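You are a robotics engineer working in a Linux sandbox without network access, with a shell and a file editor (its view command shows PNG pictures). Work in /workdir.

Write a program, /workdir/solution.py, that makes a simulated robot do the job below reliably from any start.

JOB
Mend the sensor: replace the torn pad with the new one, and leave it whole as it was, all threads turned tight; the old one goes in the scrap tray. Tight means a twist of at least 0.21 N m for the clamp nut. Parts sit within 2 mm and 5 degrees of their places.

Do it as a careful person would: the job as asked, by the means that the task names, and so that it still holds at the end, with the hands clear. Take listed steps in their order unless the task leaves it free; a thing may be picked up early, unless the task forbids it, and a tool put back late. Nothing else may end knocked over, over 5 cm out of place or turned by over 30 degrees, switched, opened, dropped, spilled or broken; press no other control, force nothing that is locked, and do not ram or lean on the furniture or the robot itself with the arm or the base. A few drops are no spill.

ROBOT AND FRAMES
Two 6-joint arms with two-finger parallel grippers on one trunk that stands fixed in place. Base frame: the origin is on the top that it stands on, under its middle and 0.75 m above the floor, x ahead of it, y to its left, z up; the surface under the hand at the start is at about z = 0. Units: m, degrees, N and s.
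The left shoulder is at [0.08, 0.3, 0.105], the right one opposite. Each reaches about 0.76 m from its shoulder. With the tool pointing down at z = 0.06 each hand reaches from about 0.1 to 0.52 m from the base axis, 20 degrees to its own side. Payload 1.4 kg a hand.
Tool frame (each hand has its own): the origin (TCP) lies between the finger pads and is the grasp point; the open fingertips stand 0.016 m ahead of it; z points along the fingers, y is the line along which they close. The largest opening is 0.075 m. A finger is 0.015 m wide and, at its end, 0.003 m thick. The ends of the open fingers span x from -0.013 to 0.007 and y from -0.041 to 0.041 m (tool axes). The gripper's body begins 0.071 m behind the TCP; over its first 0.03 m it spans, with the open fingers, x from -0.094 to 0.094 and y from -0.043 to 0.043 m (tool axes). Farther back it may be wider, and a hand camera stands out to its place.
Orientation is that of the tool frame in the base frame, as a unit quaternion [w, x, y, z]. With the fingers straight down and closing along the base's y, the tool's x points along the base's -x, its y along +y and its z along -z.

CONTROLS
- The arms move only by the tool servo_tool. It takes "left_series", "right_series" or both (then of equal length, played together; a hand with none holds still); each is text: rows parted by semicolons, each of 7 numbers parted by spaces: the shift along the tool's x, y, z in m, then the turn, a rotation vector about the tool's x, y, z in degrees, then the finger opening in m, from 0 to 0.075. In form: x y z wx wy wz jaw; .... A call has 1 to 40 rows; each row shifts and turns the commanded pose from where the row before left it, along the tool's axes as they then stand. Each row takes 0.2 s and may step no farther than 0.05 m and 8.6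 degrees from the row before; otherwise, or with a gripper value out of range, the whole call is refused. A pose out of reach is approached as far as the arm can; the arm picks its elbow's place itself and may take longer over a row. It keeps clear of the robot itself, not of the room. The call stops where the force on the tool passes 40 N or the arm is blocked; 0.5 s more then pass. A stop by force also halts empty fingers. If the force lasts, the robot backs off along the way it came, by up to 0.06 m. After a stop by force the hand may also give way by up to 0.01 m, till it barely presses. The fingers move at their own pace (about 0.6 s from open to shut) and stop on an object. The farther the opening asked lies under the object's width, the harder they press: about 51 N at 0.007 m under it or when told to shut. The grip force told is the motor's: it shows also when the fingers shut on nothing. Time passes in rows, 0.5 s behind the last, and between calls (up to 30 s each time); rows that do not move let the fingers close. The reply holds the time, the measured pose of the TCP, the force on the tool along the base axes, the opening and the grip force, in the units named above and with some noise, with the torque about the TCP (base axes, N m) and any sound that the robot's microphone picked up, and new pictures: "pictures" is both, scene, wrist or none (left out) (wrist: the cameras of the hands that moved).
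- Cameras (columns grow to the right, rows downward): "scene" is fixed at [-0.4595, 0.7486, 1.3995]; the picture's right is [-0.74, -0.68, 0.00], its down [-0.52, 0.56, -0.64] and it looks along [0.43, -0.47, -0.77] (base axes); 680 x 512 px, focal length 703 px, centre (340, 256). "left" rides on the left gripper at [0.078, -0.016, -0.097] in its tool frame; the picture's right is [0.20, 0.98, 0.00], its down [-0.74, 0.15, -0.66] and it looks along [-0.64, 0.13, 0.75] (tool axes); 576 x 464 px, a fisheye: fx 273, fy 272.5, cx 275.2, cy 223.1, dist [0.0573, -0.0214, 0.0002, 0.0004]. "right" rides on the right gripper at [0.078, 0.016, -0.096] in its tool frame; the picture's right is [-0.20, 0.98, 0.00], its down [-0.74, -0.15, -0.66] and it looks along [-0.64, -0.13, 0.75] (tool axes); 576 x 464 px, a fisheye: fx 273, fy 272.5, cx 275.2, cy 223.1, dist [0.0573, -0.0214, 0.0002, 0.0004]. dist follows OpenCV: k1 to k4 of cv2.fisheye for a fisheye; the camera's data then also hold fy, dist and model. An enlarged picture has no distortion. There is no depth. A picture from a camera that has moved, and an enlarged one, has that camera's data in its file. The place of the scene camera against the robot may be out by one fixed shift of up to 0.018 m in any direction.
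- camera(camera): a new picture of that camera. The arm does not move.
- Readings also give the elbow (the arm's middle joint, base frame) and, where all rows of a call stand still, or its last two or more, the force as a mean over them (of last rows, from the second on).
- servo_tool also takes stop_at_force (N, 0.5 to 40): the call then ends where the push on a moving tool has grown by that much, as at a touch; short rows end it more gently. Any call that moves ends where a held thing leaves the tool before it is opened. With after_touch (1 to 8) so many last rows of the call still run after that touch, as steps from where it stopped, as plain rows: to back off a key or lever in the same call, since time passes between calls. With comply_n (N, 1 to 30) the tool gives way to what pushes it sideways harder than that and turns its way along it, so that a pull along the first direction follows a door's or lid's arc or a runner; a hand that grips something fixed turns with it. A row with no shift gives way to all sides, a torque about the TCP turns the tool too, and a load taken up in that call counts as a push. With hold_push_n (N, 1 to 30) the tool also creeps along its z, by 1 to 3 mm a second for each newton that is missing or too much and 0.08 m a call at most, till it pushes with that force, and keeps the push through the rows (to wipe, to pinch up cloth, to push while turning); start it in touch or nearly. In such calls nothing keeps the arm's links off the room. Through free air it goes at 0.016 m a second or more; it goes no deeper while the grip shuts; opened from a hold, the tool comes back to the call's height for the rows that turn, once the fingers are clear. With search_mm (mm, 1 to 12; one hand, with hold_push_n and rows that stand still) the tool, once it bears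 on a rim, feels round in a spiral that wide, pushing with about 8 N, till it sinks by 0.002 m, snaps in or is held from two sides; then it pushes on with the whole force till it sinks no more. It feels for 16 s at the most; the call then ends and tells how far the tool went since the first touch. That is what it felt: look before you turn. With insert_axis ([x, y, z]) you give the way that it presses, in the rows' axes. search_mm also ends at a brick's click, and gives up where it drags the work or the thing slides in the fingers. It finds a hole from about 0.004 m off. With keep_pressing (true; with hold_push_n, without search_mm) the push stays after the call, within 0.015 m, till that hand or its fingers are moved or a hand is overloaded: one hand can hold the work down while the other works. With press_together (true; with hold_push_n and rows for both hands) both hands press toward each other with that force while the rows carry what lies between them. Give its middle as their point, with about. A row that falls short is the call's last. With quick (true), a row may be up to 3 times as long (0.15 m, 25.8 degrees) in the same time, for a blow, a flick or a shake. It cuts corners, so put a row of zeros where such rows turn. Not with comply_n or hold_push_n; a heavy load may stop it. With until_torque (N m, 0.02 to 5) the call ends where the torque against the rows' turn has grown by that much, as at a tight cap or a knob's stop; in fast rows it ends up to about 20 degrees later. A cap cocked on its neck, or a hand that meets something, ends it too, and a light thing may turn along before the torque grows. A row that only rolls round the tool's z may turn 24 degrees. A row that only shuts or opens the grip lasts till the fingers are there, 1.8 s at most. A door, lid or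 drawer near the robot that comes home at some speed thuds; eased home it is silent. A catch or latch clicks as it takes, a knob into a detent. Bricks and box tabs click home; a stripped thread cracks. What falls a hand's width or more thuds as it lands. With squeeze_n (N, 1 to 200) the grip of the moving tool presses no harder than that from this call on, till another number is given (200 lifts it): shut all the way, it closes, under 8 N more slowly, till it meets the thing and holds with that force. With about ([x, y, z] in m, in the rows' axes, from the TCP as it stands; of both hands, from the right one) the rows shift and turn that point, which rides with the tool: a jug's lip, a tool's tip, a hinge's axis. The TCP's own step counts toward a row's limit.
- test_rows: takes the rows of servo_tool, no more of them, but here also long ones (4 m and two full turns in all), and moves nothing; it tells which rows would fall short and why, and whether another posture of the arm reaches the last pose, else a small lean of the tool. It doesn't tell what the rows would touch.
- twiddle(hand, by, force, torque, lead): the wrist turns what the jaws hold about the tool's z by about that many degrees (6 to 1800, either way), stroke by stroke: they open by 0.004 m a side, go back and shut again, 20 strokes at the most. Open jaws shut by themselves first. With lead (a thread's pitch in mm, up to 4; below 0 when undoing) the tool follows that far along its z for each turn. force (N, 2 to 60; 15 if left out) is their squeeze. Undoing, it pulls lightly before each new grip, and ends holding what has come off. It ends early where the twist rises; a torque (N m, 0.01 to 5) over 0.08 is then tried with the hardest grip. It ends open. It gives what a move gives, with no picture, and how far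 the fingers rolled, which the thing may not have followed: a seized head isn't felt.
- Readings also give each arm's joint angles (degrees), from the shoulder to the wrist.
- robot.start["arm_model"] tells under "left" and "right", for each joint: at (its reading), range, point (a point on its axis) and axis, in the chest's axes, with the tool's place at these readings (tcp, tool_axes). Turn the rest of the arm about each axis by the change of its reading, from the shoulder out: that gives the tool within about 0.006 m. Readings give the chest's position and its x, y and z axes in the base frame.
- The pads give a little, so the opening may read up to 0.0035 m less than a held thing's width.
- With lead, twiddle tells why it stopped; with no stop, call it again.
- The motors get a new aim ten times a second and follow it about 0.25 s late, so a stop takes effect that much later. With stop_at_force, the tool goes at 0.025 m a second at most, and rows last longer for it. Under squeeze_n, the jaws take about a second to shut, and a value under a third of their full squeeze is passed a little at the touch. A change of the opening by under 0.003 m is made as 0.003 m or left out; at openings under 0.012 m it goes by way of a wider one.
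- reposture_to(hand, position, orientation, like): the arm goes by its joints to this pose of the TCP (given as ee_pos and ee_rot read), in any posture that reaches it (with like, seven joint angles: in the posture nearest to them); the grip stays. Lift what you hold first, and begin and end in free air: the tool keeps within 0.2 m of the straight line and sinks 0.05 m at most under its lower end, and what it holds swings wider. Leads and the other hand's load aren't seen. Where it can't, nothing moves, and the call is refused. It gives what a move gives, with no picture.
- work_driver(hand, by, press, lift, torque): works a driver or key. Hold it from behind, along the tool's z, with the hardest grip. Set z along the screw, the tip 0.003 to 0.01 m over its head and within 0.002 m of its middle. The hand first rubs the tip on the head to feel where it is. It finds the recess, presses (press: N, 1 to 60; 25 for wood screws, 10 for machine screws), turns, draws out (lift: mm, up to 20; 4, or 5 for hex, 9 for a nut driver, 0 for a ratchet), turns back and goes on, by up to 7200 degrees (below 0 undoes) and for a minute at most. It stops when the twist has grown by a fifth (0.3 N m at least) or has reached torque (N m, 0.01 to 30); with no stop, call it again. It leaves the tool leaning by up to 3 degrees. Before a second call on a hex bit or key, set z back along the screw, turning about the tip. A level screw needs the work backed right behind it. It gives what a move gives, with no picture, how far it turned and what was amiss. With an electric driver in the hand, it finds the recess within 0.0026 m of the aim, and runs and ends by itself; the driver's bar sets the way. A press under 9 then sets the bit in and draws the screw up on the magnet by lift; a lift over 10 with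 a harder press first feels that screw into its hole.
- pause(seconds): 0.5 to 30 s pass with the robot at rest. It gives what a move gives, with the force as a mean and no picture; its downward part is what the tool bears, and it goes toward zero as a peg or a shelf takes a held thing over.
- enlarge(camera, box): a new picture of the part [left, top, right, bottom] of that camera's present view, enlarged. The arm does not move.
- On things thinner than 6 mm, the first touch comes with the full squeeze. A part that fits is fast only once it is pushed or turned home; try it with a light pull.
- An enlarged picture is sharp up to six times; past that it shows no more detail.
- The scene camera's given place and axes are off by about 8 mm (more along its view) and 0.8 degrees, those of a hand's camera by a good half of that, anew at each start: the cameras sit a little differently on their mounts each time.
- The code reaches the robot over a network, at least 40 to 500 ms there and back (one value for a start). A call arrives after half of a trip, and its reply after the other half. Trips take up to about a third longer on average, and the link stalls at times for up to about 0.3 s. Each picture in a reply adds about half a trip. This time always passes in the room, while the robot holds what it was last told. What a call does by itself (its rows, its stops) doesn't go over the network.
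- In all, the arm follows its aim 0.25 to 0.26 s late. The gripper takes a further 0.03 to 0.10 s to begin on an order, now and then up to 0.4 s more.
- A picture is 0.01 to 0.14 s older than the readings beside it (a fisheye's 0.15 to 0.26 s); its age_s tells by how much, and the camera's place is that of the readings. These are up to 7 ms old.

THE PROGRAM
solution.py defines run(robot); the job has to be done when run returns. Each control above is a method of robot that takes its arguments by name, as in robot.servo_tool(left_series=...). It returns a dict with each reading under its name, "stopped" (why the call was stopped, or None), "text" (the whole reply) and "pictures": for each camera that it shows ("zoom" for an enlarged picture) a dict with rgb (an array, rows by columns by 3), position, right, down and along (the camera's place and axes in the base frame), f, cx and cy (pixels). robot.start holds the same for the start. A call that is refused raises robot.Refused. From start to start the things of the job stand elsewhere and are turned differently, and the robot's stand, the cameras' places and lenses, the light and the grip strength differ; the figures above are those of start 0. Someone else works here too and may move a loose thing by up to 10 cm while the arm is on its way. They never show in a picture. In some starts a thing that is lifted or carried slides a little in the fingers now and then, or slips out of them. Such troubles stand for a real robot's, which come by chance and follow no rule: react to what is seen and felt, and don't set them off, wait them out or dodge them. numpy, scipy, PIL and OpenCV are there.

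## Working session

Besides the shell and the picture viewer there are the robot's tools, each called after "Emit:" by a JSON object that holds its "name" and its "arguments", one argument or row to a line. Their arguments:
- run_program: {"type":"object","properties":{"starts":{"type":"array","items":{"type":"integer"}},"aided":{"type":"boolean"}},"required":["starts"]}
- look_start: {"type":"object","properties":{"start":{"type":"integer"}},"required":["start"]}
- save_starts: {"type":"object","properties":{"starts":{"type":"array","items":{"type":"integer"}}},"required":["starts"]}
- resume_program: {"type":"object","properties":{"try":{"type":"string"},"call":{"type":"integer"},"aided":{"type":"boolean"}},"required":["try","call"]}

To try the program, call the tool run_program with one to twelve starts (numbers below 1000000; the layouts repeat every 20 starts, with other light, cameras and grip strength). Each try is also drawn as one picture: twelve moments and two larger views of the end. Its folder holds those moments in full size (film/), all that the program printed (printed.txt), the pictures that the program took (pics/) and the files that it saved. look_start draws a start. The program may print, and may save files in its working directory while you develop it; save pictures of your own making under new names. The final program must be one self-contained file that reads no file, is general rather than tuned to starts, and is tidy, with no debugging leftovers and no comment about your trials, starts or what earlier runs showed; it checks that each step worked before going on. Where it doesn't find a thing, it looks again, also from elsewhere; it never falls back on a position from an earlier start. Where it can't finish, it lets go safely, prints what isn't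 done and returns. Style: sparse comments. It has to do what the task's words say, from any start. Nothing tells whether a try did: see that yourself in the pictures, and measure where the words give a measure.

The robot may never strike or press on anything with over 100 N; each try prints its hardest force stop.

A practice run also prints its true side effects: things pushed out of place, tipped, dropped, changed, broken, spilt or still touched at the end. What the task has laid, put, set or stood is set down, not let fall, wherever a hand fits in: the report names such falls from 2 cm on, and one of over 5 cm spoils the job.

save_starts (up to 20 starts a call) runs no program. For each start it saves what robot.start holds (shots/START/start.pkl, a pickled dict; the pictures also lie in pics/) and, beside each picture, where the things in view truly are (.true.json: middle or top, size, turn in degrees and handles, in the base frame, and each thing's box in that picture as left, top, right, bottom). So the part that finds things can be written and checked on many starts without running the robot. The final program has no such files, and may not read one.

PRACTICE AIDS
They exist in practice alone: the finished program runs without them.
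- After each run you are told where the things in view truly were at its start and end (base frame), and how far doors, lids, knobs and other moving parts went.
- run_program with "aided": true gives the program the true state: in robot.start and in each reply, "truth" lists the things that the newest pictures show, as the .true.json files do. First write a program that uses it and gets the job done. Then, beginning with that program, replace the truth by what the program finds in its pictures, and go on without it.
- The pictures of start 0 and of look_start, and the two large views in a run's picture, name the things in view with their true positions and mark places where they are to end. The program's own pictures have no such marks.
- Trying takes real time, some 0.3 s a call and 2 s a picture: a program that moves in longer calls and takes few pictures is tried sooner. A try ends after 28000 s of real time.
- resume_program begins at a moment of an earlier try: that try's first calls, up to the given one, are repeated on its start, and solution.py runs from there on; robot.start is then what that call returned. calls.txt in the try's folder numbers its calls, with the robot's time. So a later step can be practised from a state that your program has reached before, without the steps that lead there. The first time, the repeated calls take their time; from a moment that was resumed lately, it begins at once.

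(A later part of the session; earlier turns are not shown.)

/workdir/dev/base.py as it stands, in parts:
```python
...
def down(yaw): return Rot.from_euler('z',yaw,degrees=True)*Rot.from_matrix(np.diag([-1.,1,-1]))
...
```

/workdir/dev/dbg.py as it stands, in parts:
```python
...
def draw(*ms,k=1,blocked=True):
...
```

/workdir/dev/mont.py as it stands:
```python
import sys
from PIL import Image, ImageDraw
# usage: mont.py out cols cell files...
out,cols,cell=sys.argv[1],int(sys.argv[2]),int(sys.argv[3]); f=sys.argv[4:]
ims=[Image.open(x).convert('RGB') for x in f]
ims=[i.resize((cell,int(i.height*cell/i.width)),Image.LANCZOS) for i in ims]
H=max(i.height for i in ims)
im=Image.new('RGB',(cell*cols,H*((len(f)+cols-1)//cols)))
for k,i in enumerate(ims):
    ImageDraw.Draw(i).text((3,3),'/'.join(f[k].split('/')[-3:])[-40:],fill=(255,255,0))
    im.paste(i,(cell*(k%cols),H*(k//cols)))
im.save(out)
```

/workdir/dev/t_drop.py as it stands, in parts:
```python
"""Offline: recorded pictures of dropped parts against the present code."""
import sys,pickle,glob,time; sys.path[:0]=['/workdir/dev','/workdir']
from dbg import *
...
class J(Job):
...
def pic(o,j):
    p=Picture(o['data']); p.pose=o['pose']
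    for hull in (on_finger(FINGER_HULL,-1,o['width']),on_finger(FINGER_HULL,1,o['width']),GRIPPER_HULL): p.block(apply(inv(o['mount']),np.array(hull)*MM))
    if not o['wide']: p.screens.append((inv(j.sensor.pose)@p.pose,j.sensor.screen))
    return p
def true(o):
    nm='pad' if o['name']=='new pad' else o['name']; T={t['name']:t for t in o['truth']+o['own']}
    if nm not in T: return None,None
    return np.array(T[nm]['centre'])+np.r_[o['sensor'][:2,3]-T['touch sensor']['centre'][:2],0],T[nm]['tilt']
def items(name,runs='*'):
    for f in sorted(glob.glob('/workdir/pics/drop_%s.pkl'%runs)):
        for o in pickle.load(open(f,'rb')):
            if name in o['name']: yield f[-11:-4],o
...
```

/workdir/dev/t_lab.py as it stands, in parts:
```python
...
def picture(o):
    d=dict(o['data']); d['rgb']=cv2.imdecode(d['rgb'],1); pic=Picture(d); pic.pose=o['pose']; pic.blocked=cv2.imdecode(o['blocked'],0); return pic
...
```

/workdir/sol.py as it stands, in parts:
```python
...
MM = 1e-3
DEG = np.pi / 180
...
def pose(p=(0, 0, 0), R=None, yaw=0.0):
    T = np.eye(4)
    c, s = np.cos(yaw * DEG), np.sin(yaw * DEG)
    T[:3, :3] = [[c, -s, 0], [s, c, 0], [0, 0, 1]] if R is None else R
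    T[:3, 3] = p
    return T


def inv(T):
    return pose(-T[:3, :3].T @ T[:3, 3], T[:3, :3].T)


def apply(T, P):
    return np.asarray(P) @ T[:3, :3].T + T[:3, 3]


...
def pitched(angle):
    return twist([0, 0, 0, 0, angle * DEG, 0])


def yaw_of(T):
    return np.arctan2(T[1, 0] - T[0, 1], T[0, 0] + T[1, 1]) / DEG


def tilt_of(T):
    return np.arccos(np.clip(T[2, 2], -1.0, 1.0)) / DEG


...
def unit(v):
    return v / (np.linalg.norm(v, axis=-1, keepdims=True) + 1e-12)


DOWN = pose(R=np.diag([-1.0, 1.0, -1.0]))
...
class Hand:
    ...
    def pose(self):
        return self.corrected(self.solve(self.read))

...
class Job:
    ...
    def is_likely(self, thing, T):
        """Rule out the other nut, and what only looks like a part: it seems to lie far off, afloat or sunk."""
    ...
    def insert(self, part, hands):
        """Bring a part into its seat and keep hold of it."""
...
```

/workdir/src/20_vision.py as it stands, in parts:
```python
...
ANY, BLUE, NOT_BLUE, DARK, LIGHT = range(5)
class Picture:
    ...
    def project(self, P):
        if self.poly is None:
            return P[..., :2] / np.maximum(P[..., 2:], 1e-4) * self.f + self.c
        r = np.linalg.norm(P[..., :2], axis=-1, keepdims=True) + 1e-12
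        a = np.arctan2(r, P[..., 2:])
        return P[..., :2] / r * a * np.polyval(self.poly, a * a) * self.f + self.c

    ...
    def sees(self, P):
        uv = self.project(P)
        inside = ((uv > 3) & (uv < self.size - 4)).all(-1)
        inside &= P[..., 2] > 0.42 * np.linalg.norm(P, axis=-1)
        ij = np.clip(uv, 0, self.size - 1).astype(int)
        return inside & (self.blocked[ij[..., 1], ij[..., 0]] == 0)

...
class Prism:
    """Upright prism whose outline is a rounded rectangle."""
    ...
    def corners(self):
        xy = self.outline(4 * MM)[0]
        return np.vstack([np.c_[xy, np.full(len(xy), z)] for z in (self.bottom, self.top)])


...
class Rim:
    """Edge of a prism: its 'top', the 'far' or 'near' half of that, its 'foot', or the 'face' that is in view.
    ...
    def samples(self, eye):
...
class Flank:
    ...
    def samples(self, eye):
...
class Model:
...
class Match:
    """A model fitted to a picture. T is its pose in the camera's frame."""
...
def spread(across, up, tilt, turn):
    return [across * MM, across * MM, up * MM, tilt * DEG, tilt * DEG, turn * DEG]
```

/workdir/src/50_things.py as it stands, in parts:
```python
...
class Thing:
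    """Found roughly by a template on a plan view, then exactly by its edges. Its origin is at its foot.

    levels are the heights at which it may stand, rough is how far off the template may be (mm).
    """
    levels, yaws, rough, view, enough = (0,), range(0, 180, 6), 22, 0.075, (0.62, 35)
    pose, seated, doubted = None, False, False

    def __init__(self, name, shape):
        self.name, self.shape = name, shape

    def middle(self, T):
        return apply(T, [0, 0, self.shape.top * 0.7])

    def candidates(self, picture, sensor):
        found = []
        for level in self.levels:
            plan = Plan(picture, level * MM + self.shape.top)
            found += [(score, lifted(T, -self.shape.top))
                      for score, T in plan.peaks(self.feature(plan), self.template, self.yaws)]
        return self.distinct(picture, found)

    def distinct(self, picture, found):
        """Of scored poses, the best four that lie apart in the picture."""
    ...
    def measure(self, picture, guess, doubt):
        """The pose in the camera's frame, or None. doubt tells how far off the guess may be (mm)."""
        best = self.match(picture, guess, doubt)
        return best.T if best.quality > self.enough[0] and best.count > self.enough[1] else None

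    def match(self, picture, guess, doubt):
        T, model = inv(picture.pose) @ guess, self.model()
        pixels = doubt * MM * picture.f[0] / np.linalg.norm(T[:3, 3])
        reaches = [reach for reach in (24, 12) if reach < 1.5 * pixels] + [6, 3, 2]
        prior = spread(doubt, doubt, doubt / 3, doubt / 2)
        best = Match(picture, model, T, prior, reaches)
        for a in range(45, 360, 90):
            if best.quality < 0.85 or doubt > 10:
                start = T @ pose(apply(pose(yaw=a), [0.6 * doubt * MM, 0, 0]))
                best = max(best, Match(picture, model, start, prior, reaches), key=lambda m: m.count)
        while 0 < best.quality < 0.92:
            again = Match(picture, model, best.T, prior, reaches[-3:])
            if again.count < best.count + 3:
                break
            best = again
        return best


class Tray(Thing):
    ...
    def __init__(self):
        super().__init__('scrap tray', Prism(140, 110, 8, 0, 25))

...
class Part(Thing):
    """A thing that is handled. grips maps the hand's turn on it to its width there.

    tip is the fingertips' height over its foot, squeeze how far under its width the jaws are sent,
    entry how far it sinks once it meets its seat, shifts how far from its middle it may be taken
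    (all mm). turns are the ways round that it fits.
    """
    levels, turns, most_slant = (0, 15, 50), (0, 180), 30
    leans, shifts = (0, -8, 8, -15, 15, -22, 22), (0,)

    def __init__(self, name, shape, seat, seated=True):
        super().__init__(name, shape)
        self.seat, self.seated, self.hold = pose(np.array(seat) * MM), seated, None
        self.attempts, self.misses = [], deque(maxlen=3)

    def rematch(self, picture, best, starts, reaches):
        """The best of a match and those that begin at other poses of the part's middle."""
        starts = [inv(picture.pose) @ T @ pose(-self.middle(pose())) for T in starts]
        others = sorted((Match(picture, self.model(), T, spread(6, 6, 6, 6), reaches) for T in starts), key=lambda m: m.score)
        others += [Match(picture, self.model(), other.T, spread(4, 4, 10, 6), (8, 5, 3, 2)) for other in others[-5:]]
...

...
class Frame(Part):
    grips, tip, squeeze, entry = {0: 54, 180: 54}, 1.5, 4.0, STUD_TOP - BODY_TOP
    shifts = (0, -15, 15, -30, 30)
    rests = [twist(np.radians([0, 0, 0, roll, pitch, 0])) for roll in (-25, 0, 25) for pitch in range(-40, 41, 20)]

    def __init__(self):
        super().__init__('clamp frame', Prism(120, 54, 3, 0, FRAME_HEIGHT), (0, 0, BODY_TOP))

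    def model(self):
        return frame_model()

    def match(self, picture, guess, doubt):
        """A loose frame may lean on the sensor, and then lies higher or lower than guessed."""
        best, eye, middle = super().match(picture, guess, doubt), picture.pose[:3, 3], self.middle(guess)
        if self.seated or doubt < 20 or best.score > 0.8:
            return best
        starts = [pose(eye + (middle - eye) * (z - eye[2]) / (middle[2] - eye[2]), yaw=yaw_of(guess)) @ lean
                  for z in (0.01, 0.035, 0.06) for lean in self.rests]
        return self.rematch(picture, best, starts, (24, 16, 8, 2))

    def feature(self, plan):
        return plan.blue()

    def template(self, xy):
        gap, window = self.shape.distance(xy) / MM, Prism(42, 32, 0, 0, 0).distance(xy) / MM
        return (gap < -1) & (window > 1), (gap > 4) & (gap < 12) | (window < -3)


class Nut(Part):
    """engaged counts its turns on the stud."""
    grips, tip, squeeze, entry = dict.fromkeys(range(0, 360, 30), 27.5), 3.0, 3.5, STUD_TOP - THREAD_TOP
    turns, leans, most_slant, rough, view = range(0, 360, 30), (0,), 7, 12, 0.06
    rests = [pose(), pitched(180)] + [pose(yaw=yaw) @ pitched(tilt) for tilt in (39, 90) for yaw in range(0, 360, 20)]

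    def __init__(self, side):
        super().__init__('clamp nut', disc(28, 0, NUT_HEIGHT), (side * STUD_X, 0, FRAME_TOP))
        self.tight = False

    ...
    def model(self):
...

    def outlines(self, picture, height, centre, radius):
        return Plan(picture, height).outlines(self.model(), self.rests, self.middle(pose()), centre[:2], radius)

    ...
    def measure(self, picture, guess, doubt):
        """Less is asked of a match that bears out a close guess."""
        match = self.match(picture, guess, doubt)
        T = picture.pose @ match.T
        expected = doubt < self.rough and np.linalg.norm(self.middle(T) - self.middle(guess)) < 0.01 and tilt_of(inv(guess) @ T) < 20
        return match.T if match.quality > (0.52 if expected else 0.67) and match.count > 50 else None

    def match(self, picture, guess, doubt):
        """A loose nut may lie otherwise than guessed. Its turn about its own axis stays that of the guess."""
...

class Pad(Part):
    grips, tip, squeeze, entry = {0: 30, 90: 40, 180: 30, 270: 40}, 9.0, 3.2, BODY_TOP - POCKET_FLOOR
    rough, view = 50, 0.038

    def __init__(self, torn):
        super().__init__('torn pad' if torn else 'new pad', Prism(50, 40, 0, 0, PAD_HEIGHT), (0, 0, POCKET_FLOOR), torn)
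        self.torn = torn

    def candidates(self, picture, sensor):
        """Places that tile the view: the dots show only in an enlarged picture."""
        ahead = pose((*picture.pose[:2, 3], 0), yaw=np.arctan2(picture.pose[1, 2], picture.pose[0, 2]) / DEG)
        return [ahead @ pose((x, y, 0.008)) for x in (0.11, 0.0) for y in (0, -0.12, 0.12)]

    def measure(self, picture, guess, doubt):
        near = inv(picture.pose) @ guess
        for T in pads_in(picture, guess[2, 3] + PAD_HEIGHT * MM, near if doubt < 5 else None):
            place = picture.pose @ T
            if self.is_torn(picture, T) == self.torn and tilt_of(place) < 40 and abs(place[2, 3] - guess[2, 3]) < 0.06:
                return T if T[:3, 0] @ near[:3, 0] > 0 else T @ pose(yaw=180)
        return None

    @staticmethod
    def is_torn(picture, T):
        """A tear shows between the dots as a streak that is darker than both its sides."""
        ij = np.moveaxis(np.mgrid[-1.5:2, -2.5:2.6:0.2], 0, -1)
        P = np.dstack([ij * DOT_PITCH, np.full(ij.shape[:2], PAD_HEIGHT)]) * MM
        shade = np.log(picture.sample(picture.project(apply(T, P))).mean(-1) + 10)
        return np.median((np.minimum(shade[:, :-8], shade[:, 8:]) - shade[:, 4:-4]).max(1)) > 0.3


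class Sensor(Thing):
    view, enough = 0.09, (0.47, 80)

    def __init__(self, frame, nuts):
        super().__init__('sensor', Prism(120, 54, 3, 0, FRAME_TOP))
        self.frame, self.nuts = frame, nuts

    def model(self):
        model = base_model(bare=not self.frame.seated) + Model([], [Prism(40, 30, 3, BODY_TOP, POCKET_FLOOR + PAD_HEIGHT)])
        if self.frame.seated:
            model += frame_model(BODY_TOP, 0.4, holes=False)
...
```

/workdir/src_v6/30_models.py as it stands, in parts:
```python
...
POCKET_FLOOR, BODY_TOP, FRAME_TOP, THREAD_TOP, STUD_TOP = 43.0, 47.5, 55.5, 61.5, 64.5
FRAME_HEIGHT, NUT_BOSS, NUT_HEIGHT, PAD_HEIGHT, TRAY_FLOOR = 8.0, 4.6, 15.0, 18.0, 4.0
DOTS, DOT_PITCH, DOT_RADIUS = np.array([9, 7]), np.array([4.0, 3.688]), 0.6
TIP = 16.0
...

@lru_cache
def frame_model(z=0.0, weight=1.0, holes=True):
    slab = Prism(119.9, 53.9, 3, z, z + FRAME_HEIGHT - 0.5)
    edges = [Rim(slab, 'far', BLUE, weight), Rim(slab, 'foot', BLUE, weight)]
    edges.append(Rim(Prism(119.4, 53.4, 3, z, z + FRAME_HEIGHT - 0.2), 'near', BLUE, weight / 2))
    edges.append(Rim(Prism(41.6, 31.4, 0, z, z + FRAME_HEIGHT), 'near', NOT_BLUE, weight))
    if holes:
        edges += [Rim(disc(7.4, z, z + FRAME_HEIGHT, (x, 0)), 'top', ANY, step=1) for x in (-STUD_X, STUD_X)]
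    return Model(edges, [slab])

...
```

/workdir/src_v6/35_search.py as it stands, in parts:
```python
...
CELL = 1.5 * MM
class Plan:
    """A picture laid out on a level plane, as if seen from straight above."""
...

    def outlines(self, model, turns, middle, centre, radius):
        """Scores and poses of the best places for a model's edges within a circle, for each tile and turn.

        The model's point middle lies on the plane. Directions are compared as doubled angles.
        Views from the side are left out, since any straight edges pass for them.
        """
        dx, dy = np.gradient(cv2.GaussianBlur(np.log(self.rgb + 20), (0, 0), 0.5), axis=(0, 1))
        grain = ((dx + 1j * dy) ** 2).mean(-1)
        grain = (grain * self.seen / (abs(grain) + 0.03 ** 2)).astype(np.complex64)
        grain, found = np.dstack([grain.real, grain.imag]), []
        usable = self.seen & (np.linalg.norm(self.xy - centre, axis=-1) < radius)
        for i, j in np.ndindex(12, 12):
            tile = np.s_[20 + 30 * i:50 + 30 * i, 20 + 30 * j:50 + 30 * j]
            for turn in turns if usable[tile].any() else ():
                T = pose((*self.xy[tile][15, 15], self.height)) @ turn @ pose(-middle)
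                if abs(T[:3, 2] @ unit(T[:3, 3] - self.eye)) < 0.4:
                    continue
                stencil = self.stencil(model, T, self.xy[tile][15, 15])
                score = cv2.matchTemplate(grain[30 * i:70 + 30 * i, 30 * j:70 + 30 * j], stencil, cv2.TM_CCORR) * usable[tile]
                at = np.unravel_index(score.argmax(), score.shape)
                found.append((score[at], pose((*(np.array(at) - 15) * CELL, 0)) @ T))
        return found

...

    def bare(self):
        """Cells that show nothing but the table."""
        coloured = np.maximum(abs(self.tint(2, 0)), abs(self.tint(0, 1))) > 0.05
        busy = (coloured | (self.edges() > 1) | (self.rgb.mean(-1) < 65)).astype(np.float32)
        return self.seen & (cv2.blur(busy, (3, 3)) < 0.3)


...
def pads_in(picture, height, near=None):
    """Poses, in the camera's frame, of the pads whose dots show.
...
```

```bash
cd /workdir; cat > /tmp/e.py <<'EOF'
import sys; sys.path.insert(0,'/workdir/dev'); from ed import F
with F('30_models.py') as f:
    f.rep("""@lru_cache
def stud_model(z, x):""","""@lru_cache
def pad_model():
    flange, gel = Prism(50, 40, 0, 0, FLANGE), Prism(39.5, 29.5, 3, FLANGE, PAD_HEIGHT - 0.5)
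    edges = [Rim(flange, part, ANY, 0.7) for part in ('top', 'foot')] + [Rim(gel, 'top', ANY, 0.7)]
    return Model(edges, [flange, gel])


@lru_cache
def stud_model(z, x):""")
    f.rep("FRAME_HEIGHT, NUT_BOSS, NUT_HEIGHT, PAD_HEIGHT, TRAY_FLOOR = 8.0, 4.6, 15.0, 18.0, 4.0","FRAME_HEIGHT, NUT_BOSS, NUT_HEIGHT, FLANGE, PAD_HEIGHT, TRAY_FLOOR = 8.0, 4.6, 15.0, 3.7, 18.0, 4.0")
with F('35_search.py') as f:
    f.cut("    def outlines(self, model","    def bare(self)",'''    def outlines(self, part, centre, radius):
        """Scores and poses of the best places for a part's edges within a circle, for each tile and rest.

        The part's middle lies on the plane. Directions are compared as doubled angles.
        """
        dx, dy = np.gradient(cv2.GaussianBlur(np.log(self.rgb + 20), (0, 0), 0.5), axis=(0, 1))
        grain = ((dx + 1j * dy) ** 2).mean(-1)
        grain = (grain * self.seen / (abs(grain) + 0.03 ** 2)).astype(np.complex64)
        grain, found = np.dstack([grain.real, grain.imag]), []
        usable = self.seen & (np.linalg.norm(self.xy - centre, axis=-1) < radius)
        for i, j in product(range(5, 320, 30), repeat=2):
            tile, around = np.s_[i + 30:i + 60, j + 30:j + 60], grain[i:i + 90, j:j + 90]
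            for rest in part.rests if usable[tile].any() else ():
                T = pose((*self.xy[tile][15, 15], self.height)) @ rest @ pose(-part.middle(pose()))
                if abs(T[:3, 2] @ unit(T[:3, 3] - self.eye)) >= part.least_facing:
                    stencil = self.stencil(part.model(), T, self.xy[tile][15, 15])
                    score = cv2.matchTemplate(around, stencil, cv2.TM_CCORR)[:30, :30] * usable[tile]
                    at = np.unravel_index(score.argmax(), score.shape)
                    found.append((score[at], pose((*(np.array(at) - 15) * CELL, 0)) @ T))
        return found

    def stencil(self, model, T, centre):
        rows = model.samples(apply(inv(T), self.eye))
        rays = apply(T, rows[:, :3] + np.array([0, 1e-4])[:, None, None] * rows[:, 3:6]) - self.eye
        at, ahead = (self.eye[:2] + rays[..., :2] * (self.height - self.eye[2]) / rays[..., 2:] - centre) / CELL + 30
        along, cells = unit(ahead - at) @ [1, 1j], np.clip(at, 0, 59.99)
        stencil = np.zeros((61, 61), np.complex64)
        for corner in np.ndindex(2, 2):
            share = abs(cells % 1 + corner - 1).prod(1)
            np.add.at(stencil, tuple((cells.astype(int) + corner).T), -along ** 2 * share * rows[:, 10])
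        mass = abs(stencil).sum() * np.linalg.norm(stencil) * 8
        return np.dstack([stencil.real, stencil.imag]) / np.sqrt(mass)

''')
    f.rep("[:30, :30] * usable"," * usable")
with F('50_things.py') as f:
    f.rep('''    levels are the heights at which it may stand, rough is how far off the template may be (mm).
    """
    levels, yaws, rough, view, enough = (0,), range(0, 180, 6), 22, 0.075, (0.62, 35)
''','''    levels are the heights at which it may stand, rough is how far off the template may be (mm).
    A match needs the quality and count in plenty, or those in enough if it bears out a close guess.
    """
    levels, yaws, rough, view, waist = (0,), range(0, 180, 6), 22, 0.075, 0.7
''')
    f.rep("self.shape.top * 0.7])","self.shape.top * self.waist])")
    f.rep('''        best = self.match(picture, guess, doubt)
        return best.T if best.quality > self.enough[0] and best.count > self.enough[1] else None
''','''        match = self.match(picture, guess, doubt)
        T = picture.pose @ match.T
        close = np.linalg.norm(self.middle(T) - self.middle(guess)) < 0.01 and tilt_of(inv(guess) @ T) < 20
        quality, count = self.enough if close and doubt < 10 else self.plenty
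        return match.T if match.quality > quality and match.count > count else None
''')
    f.rep("    levels, turns, most_slant = (0, 15, 50), (0, 180), 30\n","    levels, turns, most_slant, tipped = (0, 15, 50), (0, 180), 30, False\n")
    f.rep("    shifts = (0, -15, 15, -30, 30)\n","    shifts, enough, plenty = (0, -15, 15, -30, 30), (0.62, 35), (0.68, 120)\n")
    f.rep("    view, enough = 0.09, (0.47, 80)\n","    view, enough, plenty = 0.09, (0.47, 80), (0.47, 80)\n")
    f.cut("class Nut(Part):","    def __init__(self, side)",'''class Tumbler(Part):
    """A small part that may come to rest on its side or upside down.

    least_facing leaves out the views from the side in which any straight edges would pass for it.
    """

    @property
    def tipped(self):
        return not self.seated and tilt_of(self.pose) > self.most_tilt

    def candidates(self, picture, sensor):
        on_top = Plan(picture, (FRAME_TOP + 12) * MM).outlines(self, sensor.pose[:2, 3], 0.075)
        return self.distinct(picture, on_top + Plan(picture, 0.018).outlines(self, picture.pose[:2, 3], 0.28))

    def match(self, picture, guess, doubt):
        best, middle = super().match(picture, guess, doubt), self.middle(guess)
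        if self.seated:
            return best
        if best.score < 0.7:
            found = sorted(Plan(picture, middle[2]).outlines(self, middle[:2], 0.012 + doubt * MM), key=lambda item: item[0])
            middle = np.mean([self.middle(T) for _, T in found[-6:]] or [middle], 0)
            best = self.rematch(picture, best, [pose(middle) @ rest for rest in self.rests], (24, 16, 8, 2))
        middle, rests = self.middle(picture.pose @ best.T), self.rests if best.score < 0.7 else self.rests[:2]
        return self.rematch(picture, best, [pose(middle) @ rest for rest in rests], (16, 8, 4, 2))

    def grasps(self):
        """A part that has tipped over is taken with the hand leaning toward its top."""
        if not self.tipped:
            yield from super().grasps()
            return
        middle, tilt = self.middle(self.pose), tilt_of(self.pose)
        height = (middle[2] - apply(self.pose, self.shape.corners())[:, 2].min()) / MM
        for (yaw, width), lean, turn in product(self.sides(), range(38, 33 if tilt > 150 else -12, -3), (0, 180)):
            depth = min((height - 2 - 6 * abs(np.sin(lean * DEG))) / np.cos(lean * DEG), 7)
            T = pose(middle, yaw=yaw) @ pitched(lean) @ pose(yaw=turn) @ DOWN @ pose((0, 0, (depth - TIP) * MM))
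            grasp = inv(self.pose) @ T
            yield grasp, width * MM, np.exp(-tilt_of(grasp @ DOWN) / 25)

    def lies(self):
        """What the hand cannot set upright, it sets down less tipped than it was."""
        for tilt in range(0, int(min(self.slant, 108)) + 1, 3):
            for way in {tilt, -tilt}:
                T = pose(R=(inv(self.hold) @ pitched(way) @ self.hold)[:3, :3])
                if tilt_of(T @ inv(self.hold) @ DOWN) < 41:
                    yield pose((*-self.middle(T)[:2], -apply(T, self.shape.corners())[:, 2].min())) @ T


class Nut(Tumbler):
    """engaged counts its turns on the stud."""
    grips, tip, squeeze, entry = dict.fromkeys(range(0, 360, 30), 27.5), 3.0, 3.5, STUD_TOP - THREAD_TOP
    turns, leans, most_slant, most_tilt = range(0, 360, 30), (0,), 7, 20
    rough, view, enough, plenty, least_facing = 12, 0.06, (0.52, 50), (0.67, 50), 0.4
    rests = [pose(), pitched(180)] + [pose(yaw=yaw) @ pitched(tilt) for tilt in (39, 90) for yaw in range(0, 360, 20)]

''')
    f.cut("    def outlines(self, picture, height","class Pad(Part)",'''    def match(self, picture, guess, doubt):
        """The nut's turn about its own axis stays that of the guess."""
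        best = super().match(picture, guess, doubt)
        best.T = best.T @ pose(yaw=-yaw_of(inv(guess) @ picture.pose @ best.T))
        return best

    def sides(self):
        """The ways in which a hand may lean on the tipped part, each with the width between its fingers."""
        yaws = range(0, 360, 20) if tilt_of(self.pose) > 150 else [np.arctan2(*self.pose[1::-1, 2]) / DEG]
        return [(yaw, self.grips[0]) for yaw in yaws]


''')
    f.cut("class Pad(Part)","    def __init__(self, torn)",'''class Pad(Tumbler):
    """Upright, it is told by its dots and taken by its gel; tipped over, by its edges and its flange."""
    grips, tip, squeeze, entry = {0: 30, 90: 40, 180: 30, 270: 40}, 9.0, 3.2, BODY_TOP - POCKET_FLOOR
    waist, most_tilt = 0.15, 40
    rough, view, enough, plenty, least_facing = 50, 0.038, (0.6, 50), (0.7, 60), 0.0
    rests = [pose(yaw=yaw) @ pitched(tilt) @ pose(yaw=turn)
             for tilt, turn in ((180, 0), (110, 0), (110, 90)) for yaw in range(0, 180 if tilt > 150 else 360, 12)]

''')
    f.cut("    def candidates(self, picture, sensor):\n        \"\"\"Places that tile","    @staticmethod\n    def is_torn",'''    def model(self):
        return pad_model()

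    def candidates(self, picture, sensor):
        """First places that tile the view: the dots show only in an enlarged picture."""
        ahead = pose((*picture.pose[:2, 3], 0), yaw=np.arctan2(*picture.pose[1::-1, 2]) / DEG)
        yield from (ahead @ pose((x, y, 0.008)) for x in (0.11, 0.0) for y in (0, -0.12, 0.12))
        if self.hold is not None:
            yield from super().candidates(picture, sensor)

    def measure(self, picture, guess, doubt):
        near = inv(picture.pose) @ guess
        for T in pads_in(picture, self.middle(guess)[2] + 0.015, near if doubt < 5 else None):
            place = picture.pose @ T
            if self.is_torn(picture, T) == self.torn and tilt_of(place) < 42 and abs(place[2, 3] - guess[2, 3]) < 0.06:
                return T if T[:3, 0] @ near[:3, 0] > 0 else T @ pose(yaw=180)
        return super().measure(picture, guess, min(doubt, 12)) if tilt_of(guess) > self.most_tilt else None

    def sides(self):
        return [(np.arctan2(*(way * self.pose[1::-1, axis])) / DEG + 90, 2 * self.shape.half[axis] / MM)
                for axis in (0, 1) for way in (-1, 1) if abs(self.pose[2, axis]) < 0.72]

''')
EOF
python /tmp/e.py; dev/build.sh
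cat > dev/t_pad.py <<'EOF'
import sys; sys.path[:0]=['/workdir/dev','/workdir']
from t_drop import *
ims=[]; last=None; k=0
for r,o in items('pad',sys.argv[1] if len(sys.argv)>1 else '*'):
    c,tilt=true(o)
    if c is None or tilt<45: continue
    if r!=last: k=0
    last=r
    j=J(o); p=pic(o,j); part=j.part; part.hold=pose()
    if o['wide']:
        k+=1
        if k>5: continue
        t=time.time(); C=Tumbler.candidates(part,p,j.sensor); ray=unit(c-p.pose[:3,3])
        d=[np.linalg.norm(np.cross(apply(T,[0,0,.009])-p.pose[:3,3],ray))*1000 for T in C]
        print(r,o['n'],'wide seen',int(p.sees(apply(inv(p.pose),c[None]))[0]),'dist',np.round(d),'tilt',tilt,[round(tilt_of(T)) for T in C],'%.1fs'%(time.time()-t))
    elif k<=5:
        for G,dd in zip(C,d):
            uv=p.project(apply(inv(p.pose),part.middle(G)))
            if (uv>90).all() and (uv<p.size-90).all():
                t=time.time(); m=part.match(p,G,12); T=p.pose@m.T; e=(apply(T,[0,0,.009])-c)*1000
                ok=m.quality>part.plenty[0] and m.count>part.plenty[1] and j.is_likely(part,T)
                print('    ',o['n'],'cand %.0f'%dd,'q %.2f n %d'%(m.quality,m.count),e.round(),'tilt %.0f'%tilt_of(T),('OK' if abs(e).max()<12 else 'FALSE') if ok else '-','%.1fs'%(time.time()-t))
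                cv2.imwrite('/workdir/pics/pad_%s_%d_%d.jpg'%(r[-2:],o['n'],dd),draw(m)[...,::-1])
EOF
rm -f pics/pad_*.jpg; (python dev/t_pad.py '*t4?' > /tmp/p1 & python dev/t_pad.py '*t[590]*' > /tmp/p2; wait); cat /tmp/p1 /tmp/p2
```

```text
start43 324 wide seen 1 dist [226. 247. 112. 121.] tilt 110 [110, 110, 180, 180] 19.3s
     325 cand 112 q 0.75 n 9 [ 26. 116.  -4.] tilt 178 - 2.1s
     328 cand 112 q 0.56 n 10 [ 25. 117.  -5.] tilt 179 - 1.4s
     328 cand 121 q 0.85 n 115 [-51. 133.   5.] tilt 171 FALSE 6.3s
     330 cand 226 q 0.63 n 76 [ 43. 238.  -1.] tilt 116 - 6.4s
     330 cand 247 q 0.40 n 67 [ 80. 246.  -6.] tilt 114 - 6.3s
start43 332 wide seen 1 dist [ 99.  67. 131.  86.] tilt 110 [110, 180, 180, 110] 20.3s
     333 cand 67 q 0.63 n 85 [13. 72. 36.] tilt 175 - 5.4s
     333 cand 131 q 0.00 n 0 [ 36. 125.  -5.] tilt 180 - 1.1s
     336 cand 67 q 0.76 n 102 [14. 75. 44.] tilt 177 FALSE 5.3s
     337 cand 99 q 0.72 n 87 [ 49. -80.  -1.] tilt 98 FALSE 6.5s
     337 cand 86 q 0.72 n 87 [ 49. -80.  -1.] tilt 98 FALSE 6.2s
start43 340 wide seen 1 dist [ 96.   7. 225.  57.] tilt 110 [180, 110, 110, 180] 17.6s
     341 cand 96 q 0.00 n 0 [ 28. 111.  -5.] tilt 180 - 0.9s
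     341 cand 7 q 0.90 n 150 [-6. -0.  2.] tilt 110 OK 0.4s
     341 cand 57 q 0.98 n 47 [ 29.  58. -10.] tilt 179 - 3.4s
     344 cand 96 q 0.00 n 0 [ 28. 111.  -5.] tilt 180 - 1.1s
     344 cand 57 q 0.96 n 46 [28. 60. -6.] tilt 179 - 3.3s
     346 cand 225 q 0.53 n 88 [225.   5.   2.] tilt 111 - 6.0s
start43 348 wide seen 1 dist [222. 115.   7.  81.] tilt 110 [110, 180, 110, 110] 17.5s
     349 cand 81 q 0.53 n 71 [ -7. 126.  42.] tilt 174 - 6.2s
     350 cand 7 q 0.97 n 150 [-7.  2. -0.] tilt 110 OK 0.3s
     351 cand 222 q 0.56 n 67 [ 51. 243.  -1.] tilt 111 - 6.0s
     351 cand 115 q 0.78 n 74 [ 16. 149.  50.] tilt 176 FALSE 5.5s
     352 cand 115 q 0.72 n 79 [ 16. 155.  42.] tilt 179 FALSE 5.1s
     352 cand 81 q 0.60 n 73 [ -7. 125.  51.] tilt 108 - 5.4s
     354 cand 222 q 0.67 n 80 [ 44. 240.  -0.] tilt 112 - 6.0s
start43 356 wide seen 1 dist [126. 235. 119.  67.] tilt 110 [110, 110, 180, 110] 16.8s
     359 cand 126 q 1.00 n 52 [ 54. 113.  -2.] tilt 134 - 2.7s
     359 cand 119 q 0.79 n 120 [-52. 125.   1.] tilt 114 FALSE 5.2s
     362 cand 235 q 0.55 n 66 [ 50. 240.  -1.] tilt 111 - 5.8s
start44 373 wide seen 1 dist [130. 120. 165. 118.] tilt 180 [110, 110, 180, 110] 19.4s
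     376 cand 120 q 1.00 n 26 [-42. 139.   0.] tilt 177 - 2.8s
     376 cand 165 q 0.95 n 41 [-38. 194.   2.] tilt 180 - 2.0s
     376 cand 118 q 1.00 n 35 [-33. 141.  12.] tilt 115 - 3.8s
     377 cand 130 q 0.68 n 19 [-66. 143.   9.] tilt 105 - 1.7s
     377 cand 120 q 1.00 n 25 [-42. 141.   1.] tilt 178 - 3.4s
     377 cand 118 q 1.00 n 29 [-34. 143.  12.] tilt 110 - 3.3s
     379 cand 165 q 0.96 n 44 [-37. 195.   1.] tilt 180 - 2.3s
start44 381 wide seen 1 dist [  7. 162.  89.  26.] tilt 180 [180, 110, 110, 110] 18.3s
     382 cand 162 q 1.00 n 20 [-49. 154.   5.] tilt 180 - 1.9s
     382 cand 89 q 0.68 n 81 [-37.  90.  45.] tilt 112 - 6.1s
     383 cand 7 q 0.93 n 125 [-1. -6. -1.] tilt 179 OK 0.3s
     383 cand 26 q 0.47 n 70 [2. 8. 7.] tilt 113 - 6.1s
     385 cand 26 q 0.53 n 78 [2. 8. 7.] tilt 112 - 5.7s
start44 389 wide seen 1 dist [  7.  94. 120. 237.] tilt 180 [180, 180, 110, 180] 18.4s
     390 cand 94 q 0.95 n 58 [-69.  84.   5.] tilt 110 - 3.7s
     391 cand 120 q 0.58 n 47 [-89. 152.  48.] tilt 112 - 5.6s
     392 cand 7 q 0.98 n 118 [-0. -8.  1.] tilt 179 OK 0.3s
     393 cand 94 q 0.99 n 66 [-68.  89.   2.] tilt 179 - 3.7s
     393 cand 120 q 0.64 n 45 [-88. 157.  47.] tilt 112 - 6.5s
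     394 cand 237 q 0.61 n 94 [-188.  203.    0.] tilt 171 - 5.9s
start44 397 wide seen 1 dist [261. 321.  69. 101.] tilt 180 [180, 180, 180, 110] 18.9s
     398 cand 69 q 1.00 n 48 [-48.  85.  -0.] tilt 180 - 4.3s
     398 cand 101 q 0.96 n 71 [-32. 136.  13.] tilt 105 FALSE 4.3s
     400 cand 261 q 0.58 n 96 [ 45. 290.   3.] tilt 177 - 6.4s
     403 cand 321 q 0.61 n 95 [-61. 400.   5.] tilt 178 - 7.7s
start44 406 wide seen 1 dist [195. 204. 107.   2.] tilt 180 [110, 110, 110, 180] 16.8s
     407 cand 2 q 0.98 n 130 [-0. -2. -4.] tilt 179 OK 0.2s
     411 cand 195 q 0.51 n 62 [  19. -207.    5.] tilt 109 - 5.3s
     411 cand 204 q 0.55 n 66 [  32. -207.    5.] tilt 116 - 5.7s
start46 415 wide seen 0 dist [114.  73. 310. 283.] tilt 108 [180, 180, 110, 110] 18.8s
     417 cand 114 q 0.93 n 26 [ -26. -129.  -26.] tilt 177 - 3.4s
     421 cand 310 q 0.28 n 41 [ 50. 306. -32.] tilt 180 - 6.1s
     421 cand 283 q 0.31 n 50 [  9. 296. -27.] tilt 178 - 6.1s
start46 423 wide seen 1 dist [ 32.  81. 204.  54.] tilt 108 [110, 110, 110, 110] 18.7s
     426 cand 204 q 0.49 n 59 [-21. 194. -17.] tilt 109 - 5.1s
     428 cand 32 q 0.85 n 69 [-49. -22.  45.] tilt 106 FALSE 5.7s
     428 cand 81 q 0.93 n 28 [ 20. -80. -16.] tilt 111 - 2.1s
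     428 cand 54 q 0.85 n 126 [-14. -52.  28.] tilt 116 FALSE 3.6s
start46 431 wide seen 1 dist [ 62. 261. 103. 105.] tilt 108 [110, 110, 110, 110] 16.5s
     434 cand 103 q 0.38 n 46 [108.  -1. -20.] tilt 115 - 5.9s
     434 cand 105 q 0.37 n 45 [106.  16. -19.] tilt 115 - 6.6s
     437 cand 261 q 0.43 n 63 [235. 101. -20.] tilt 111 - 5.4s
start46 439 wide seen 1 dist [320. 251. 291. 112.] tilt 108 [110, 110, 110, 180] 16.5s
     444 cand 251 q 0.01 n 1 [-243.  -72.  -25.] tilt 110 - 5.0s
     445 cand 320 q 0.35 n 52 [ 56. 312. -27.] tilt 151 - 5.9s
     445 cand 291 q 0.43 n 51 [ 22. 304. -25.] tilt 151 - 5.7s
start46 447 wide seen 1 dist [  5. 334.  52.  39.] tilt 108 [110, 110, 110, 110] 14.7s
     449 cand 5 q 0.82 n 77 [  5. -23. -17.] tilt 107 - 5.4s
     449 cand 52 q 0.45 n 54 [ 33.  25. -16.] tilt 109 - 6.0s
     449 cand 39 q 0.63 n 88 [-38. -25. -18.] tilt 104 - 5.6s
     453 cand 334 q 0.00 n 0 [-43. 444. -21.] tilt 110 - 4.4s
_start0 371 wide seen 1 dist [ 85.  73. 119.   5.] tilt 147 [180, 110, 180, 180] 20.0s
     372 cand 85 q 0.83 n 33 [-33.  79.   5.] tilt 110 - 3.6s
     372 cand 73 q 0.88 n 35 [-31.  82.   3.] tilt 110 - 3.6s
     372 cand 5 q 0.78 n 90 [ 4. -1.  1.] tilt 132 OK 6.3s
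     375 cand 85 q 0.47 n 14 [-30.  87.  -1.] tilt 110 - 2.8s
     375 cand 73 q 0.72 n 29 [-30.  82.   3.] tilt 110 - 3.4s
_start0 379 wide seen 1 dist [106. 134. 182. 154.] tilt 147 [180, 110, 110, 180] 19.0s
     380 cand 106 q 0.42 n 5 [-46.  99.  -4.] tilt 180 - 1.3s
     381 cand 134 q 0.47 n 57 [  49. -131.    1.] tilt 113 - 6.5s
     383 cand 106 q 0.46 n 6 [-46.  99.  -4.] tilt 180 - 1.2s
     384 cand 182 q 0.63 n 85 [ -13. -185.   -5.] tilt 110 - 6.4s
     384 cand 154 q 0.55 n 92 [  21. -156.   -7.] tilt 179 - 6.3s
_start0 387 wide seen 1 dist [ 92.  95.   2. 115.] tilt 147 [180, 180, 180, 180] 19.9s
     388 cand 92 q 0.90 n 56 [-80.  38.  -0.] tilt 110 - 3.1s
     388 cand 95 q 0.00 n 0 [-54.  85.  -4.] tilt 180 - 1.0s
     391 cand 92 q 0.94 n 45 [-78.  41.  -4.] tilt 177 - 3.2s
     391 cand 95 q 0.00 n 0 [-54.  85.  -4.] tilt 180 - 1.0s
     391 cand 2 q 0.80 n 108 [ 2. -3. -1.] tilt 162 OK 5.9s
     391 cand 115 q 1.00 n 42 [-31. 117.  -0.] tilt 110 - 1.9s
_start0 395 wide seen 1 dist [ 87. 119.  74.  76.] tilt 147 [180, 180, 110, 180] 19.7s
     396 cand 87 q 0.44 n 15 [-39.  77.  -1.] tilt 109 - 2.9s
     396 cand 74 q 0.65 n 28 [-23.  73.  -2.] tilt 179 - 3.8s
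     396 cand 76 q 0.95 n 21 [-65.  46.  -6.] tilt 179 - 3.0s
     399 cand 87 q 0.50 n 8 [-35.  96.  -1.] tilt 110 - 1.7s
     399 cand 74 q 0.47 n 16 [-30.  82.  -1.] tilt 110 - 3.3s
     399 cand 76 q 1.00 n 22 [-65.  46.  -6.] tilt 179 - 3.3s
_start0 403 wide seen 1 dist [153. 349.   5. 305.] tilt 147 [110, 110, 180, 110] 16.6s
     405 cand 5 q 0.70 n 95 [ 3.  2. -6.] tilt 166 OK 4.8s
     408 cand 153 q 0.18 n 18 [-144.  -41.   -0.] tilt 110 - 3.9s
     408 cand 5 q 0.86 n 116 [ 1.  2. -3.] tilt 166 OK 0.3s
     409 cand 349 q 0.18 n 24 [177. 362.  -0.] tilt 110 - 3.9s
     409 cand 305 q 0.35 n 19 [ 91. 314.   2.] tilt 106 - 4.5s
start55 342 wide seen 1 dist [187.   1. 312. 191.] tilt 180 [180, 180, 110, 110] 18.5s
     343 cand 1 q 0.99 n 134 [ 1.  0. -3.] tilt 179 OK 0.3s
     345 cand 187 q 0.95 n 40 [-65. 162.   3.] tilt 110 - 2.5s
     346 cand 1 q 1.00 n 135 [ 1.  0. -3.] tilt 179 OK 0.3s
     347 cand 191 q 0.51 n 61 [  26. -172.    2.] tilt 116 - 6.4s
     348 cand 312 q 0.40 n 69 [-258.  171.    5.] tilt 111 - 4.9s
start55 350 wide seen 1 dist [262. 229. 201. 167.] tilt 180 [110, 110, 110, 110] 17.7s
     352 cand 229 q 0.41 n 50 [104. 219.   5.] tilt 116 - 5.2s
     352 cand 201 q 0.47 n 57 [104. 173.   5.] tilt 116 - 6.2s
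     352 cand 167 q 0.41 n 50 [104. 138.   5.] tilt 116 - 6.0s
start55 358 wide seen 1 dist [115.  84. 121.  77.] tilt 180 [180, 110, 110, 110] 17.8s
     361 cand 115 q 0.68 n 25 [-17. 134.   6.] tilt 179 - 3.2s
     361 cand 121 q 0.77 n 54 [-26. 126.  28.] tilt 111 - 3.3s
     362 cand 115 q 0.72 n 18 [-23. 132.   6.] tilt 179 - 2.3s
     362 cand 84 q 0.61 n 83 [-75. 105.  50.] tilt 111 - 5.8s
start55 366 wide seen 1 dist [ 89. 108.   1.  79.] tilt 180 [180, 110, 180, 180] 19.7s
     367 cand 89 q 0.35 n 6 [-15.  89.   3.] tilt 180 - 1.5s
     367 cand 108 q 0.77 n 114 [-56. 104.  55.] tilt 176 FALSE 6.2s
     367 cand 79 q 0.77 n 103 [-41.  84.  55.] tilt 179 FALSE 6.3s
     368 cand 1 q 0.90 n 121 [ 1.  1. -2.] tilt 180 OK 0.4s
     370 cand 89 q 0.20 n 3 [-14.  90.   3.] tilt 179 - 1.4s
     370 cand 79 q 0.85 n 98 [-40.  84.  52.] tilt 175 FALSE 5.9s
     371 cand 1 q 0.93 n 125 [-0.  2.  0.] tilt 178 OK 3.9s
start55 374 wide seen 1 dist [242. 184. 202. 136.] tilt 180 [110, 180, 110, 180] 19.2s
     377 cand 184 q 0.33 n 7 [-65. 174.   1.] tilt 179 - 3.0s
     377 cand 136 q 1.00 n 50 [-47. 122.   3.] tilt 175 - 2.6s
     379 cand 202 q 0.48 n 63 [  52. -178.    0.] tilt 115 - 6.1s
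     380 cand 184 q 0.62 n 8 [-64. 175.   2.] tilt 110 - 2.4s
     380 cand 136 q 1.00 n 50 [-48. 122.   2.] tilt 177 - 2.6s
_start9 358 wide seen 1 dist [132. 175.  76.   4.] tilt 110 [180, 180, 110, 110] 20.2s
     359 cand 4 q 0.97 n 154 [-2.  3. -3.] tilt 112 OK 0.3s
     360 cand 132 q 0.00 n 0 [ -12. -135.   -5.] tilt 180 - 1.0s
     360 cand 175 q 0.93 n 40 [ -49. -156.   -4.] tilt 110 - 3.0s
     360 cand 76 q 0.73 n 88 [-49. -51.  58.] tilt 111 FALSE 6.2s
     362 cand 4 q 0.91 n 146 [-2.  3. -4.] tilt 111 OK 0.4s
_start9 366 wide seen 1 dist [121. 165.  67. 103.] tilt 110 [180, 180, 110, 110] 18.4s
     370 cand 67 q 0.72 n 81 [-37. -82.  45.] tilt 115 FALSE 6.0s
     370 cand 103 q 0.98 n 46 [ -19. -117.   -5.] tilt 170 - 3.2s
     371 cand 121 q 1.00 n 41 [ -17. -121.   -5.] tilt 176 - 2.1s
     371 cand 165 q 0.72 n 107 [  44. -173.  -11.] tilt 178 FALSE 5.8s
_start9 374 wide seen 1 dist [128. 101. 149.  86.] tilt 110 [110, 110, 180, 110] 17.6s
     375 cand 86 q 0.66 n 61 [-31. -93.  -3.] tilt 105 - 4.9s
     377 cand 149 q 0.66 n 109 [  76. -135.   -9.] tilt 177 - 6.1s
_start9 382 wide seen 1 dist [128. 170.  83.  67.] tilt 110 [180, 180, 180, 110] 17.6s
     383 cand 128 q 0.00 n 0 [ -10. -127.   -5.] tilt 180 - 1.0s
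     383 cand 83 q 0.85 n 112 [ -7. -82.  50.] tilt 179 FALSE 6.1s
     386 cand 67 q 0.39 n 46 [ 28. -50.  -2.] tilt 110 - 5.2s
_start9 390 wide seen 1 dist [211. 102.  72. 254.] tilt 110 [110, 180, 180, 110] 16.9s
     393 cand 211 q 0.43 n 51 [  0. 235.   1.] tilt 108 - 5.7s
     395 cand 254 q 0.49 n 82 [-254.  -53.    0.] tilt 117 - 5.8s
     396 cand 211 q 0.64 n 78 [  6. 230.   1.] tilt 107 - 5.8s
```

```bash
cd /workdir
cat > dev/t_pad2.py <<'EOF'
import sys; sys.path[:0]=['/workdir/dev','/workdir']
from t_drop import *
last=None; k=0
for r,o in items('pad',sys.argv[1] if len(sys.argv)>1 else '*'):
    c,tilt=true(o)
    if c is None or tilt<45 or not o['wide']: continue
    if r!=last: k=0
    last=r; k+=1
    if k>4: continue
    j=J(o); p=pic(o,j); part=j.part; part.hold=pose()
    t=time.time(); found=Plan(p,0.018).outlines(part,part.pose[:2,3],0.15); found.sort(key=lambda f:-f[0]); t1=time.time()
    ray=unit(c-p.pose[:3,3]); dist=lambda T:np.linalg.norm(np.cross(apply(T,[0,0,.009])-p.pose[:3,3],ray))*1000
    first=next((i for i,f in enumerate(found) if dist(f[1])<8),-1)
    p.screens.append((inv(j.sensor.pose)@p.pose,j.sensor.screen))
    M=[Match(p,part.model(),inv(p.pose)@T,spread(4,6,8,6),(5,3,2)) for _,T in found[:300]]
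    M=[m for m in M if j.is_likely(part,p.pose@m.T)]
    C=part.distinct(p,[(m.score,p.pose@m.T) for m in M]); sc=lambda T:[m.score for m in M if np.allclose(p.pose@m.T,T)][0]
    print(r[-2:],o['n'],'first',first,'of',len(found),' '.join('%.0f:%.2f/%d'%(dist(T),sc(T),tilt_of(T)) for T in C),'%.0f+%.0fs'%(t1-t,time.time()-t1))
EOF
(python dev/t_pad2.py '*t4?' > /tmp/p1 & python dev/t_pad2.py '*t[590]*' > /tmp/p2; wait); cat /tmp/p1 /tmp/p2; python dev/mont.py pics/m.png 4 330 pics/pad_43_328_121.jpg pics/pad_43_359_118.jpg pics/pad_46_428_5?.jpg pics/pad_t9_383_8?.jpg pics/pad_46_449_[45].jpg pics/pad_t0_391_[12].jpg pics/pad_43_350_?.jpg pics/pad_55_368_?.jpg 2>&1 | tail -1
```

```text
43 324 first 666 of 3600 8:0.73/109 65:0.61/109 40:0.59/111 21:0.56/174 10+5s
43 332 first 9 of 3375 7:0.78/108 13:0.70/108 98:0.67/109 58:0.67/106 10+6s
43 340 first 1 of 3225 7:0.72/109 50:0.59/111 94:0.58/176 82:0.57/176 8+5s
43 348 first 0 of 3450 7:0.81/109 48:0.61/112 79:0.60/111 41:0.60/111 9+5s
44 373 first 9 of 3450 5:0.69/177 178:0.59/111 185:0.55/168 70:0.55/103 9+5s
44 381 first 0 of 3225 6:0.75/178 81:0.65/105 80:0.64/113 111:0.63/110 9+5s
44 389 first 0 of 3300 7:0.69/178 54:0.62/114 88:0.60/114 56:0.56/113 9+5s
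44 397 first 169 of 2625 6:0.70/175 117:0.64/107 144:0.61/110 136:0.59/173 7+5s
46 415 first 14 of 3300 130:0.60/105 157:0.59/172 75:0.55/110 14:0.52/113 9+6s
46 423 first 15 of 3225 135:0.73/112 4:0.66/109 160:0.61/175 38:0.61/105 8+5s
46 431 first 124 of 3150 105:0.60/114 106:0.60/113 109:0.60/114 117:0.60/114 10+6s
46 439 first 4 of 3150 46:0.67/112 161:0.59/173 144:0.56/173 125:0.54/104 11+6s
t0 371 first 7 of 3450 76:0.61/102 129:0.60/111 4:0.55/171 66:0.54/113 9+4s
t0 379 first 14 of 3525 2:0.70/170 83:0.61/102 37:0.58/109 82:0.53/107 10+5s
t0 387 first 2 of 3375 89:0.68/110 2:0.66/170 26:0.65/107 36:0.48/111 11+6s
t0 395 first 9 of 3450 4:0.62/172 81:0.58/107 66:0.55/108 29:0.53/110 9+4s
55 342 first 1 of 3600 0:0.81/179 71:0.66/172 78:0.62/109 81:0.62/100 11+6s
55 350 first 14 of 3525 3:0.79/178 35:0.70/101 48:0.62/109 139:0.61/178 11+5s
55 358 first 15 of 3375 3:0.71/179 79:0.60/177 51:0.59/110 45:0.59/173 10+5s
55 366 first 3 of 3225 1:0.74/178 128:0.70/106 166:0.67/106 90:0.59/115 9+6s
t9 358 first 1 of 3300 4:0.84/110 130:0.69/107 52:0.64/173 10:0.58/104 9+6s
t9 366 first 25 of 3300 4:0.72/105 156:0.61/179 32:0.60/105 175:0.57/178 10+6s
t9 374 first 28 of 3450 2:0.84/110 33:0.69/107 54:0.63/177 5:0.62/108 10+5s
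t9 382 first 8 of 3225 2:0.81/110 94:0.73/116 180:0.66/120 138:0.63/105 9+6s
FileNotFoundError: [Errno 2] No such file or directory: 'pics/pad_43_359_118.jpg'
```

```bash
cd /workdir; python dev/mont.py pics/m.png 4 330 pics/pad_43_328_12?.jpg pics/pad_43_359_11?.jpg pics/pad_46_428_5?.jpg pics/pad_t9_383_8?.jpg pics/pad_46_449_[45].jpg pics/pad_t0_391_[12].jpg pics/pad_43_350_?.jpg pics/pad_55_368_?.jpg 2>&1 | tail -1
```

```text
(no output)
```

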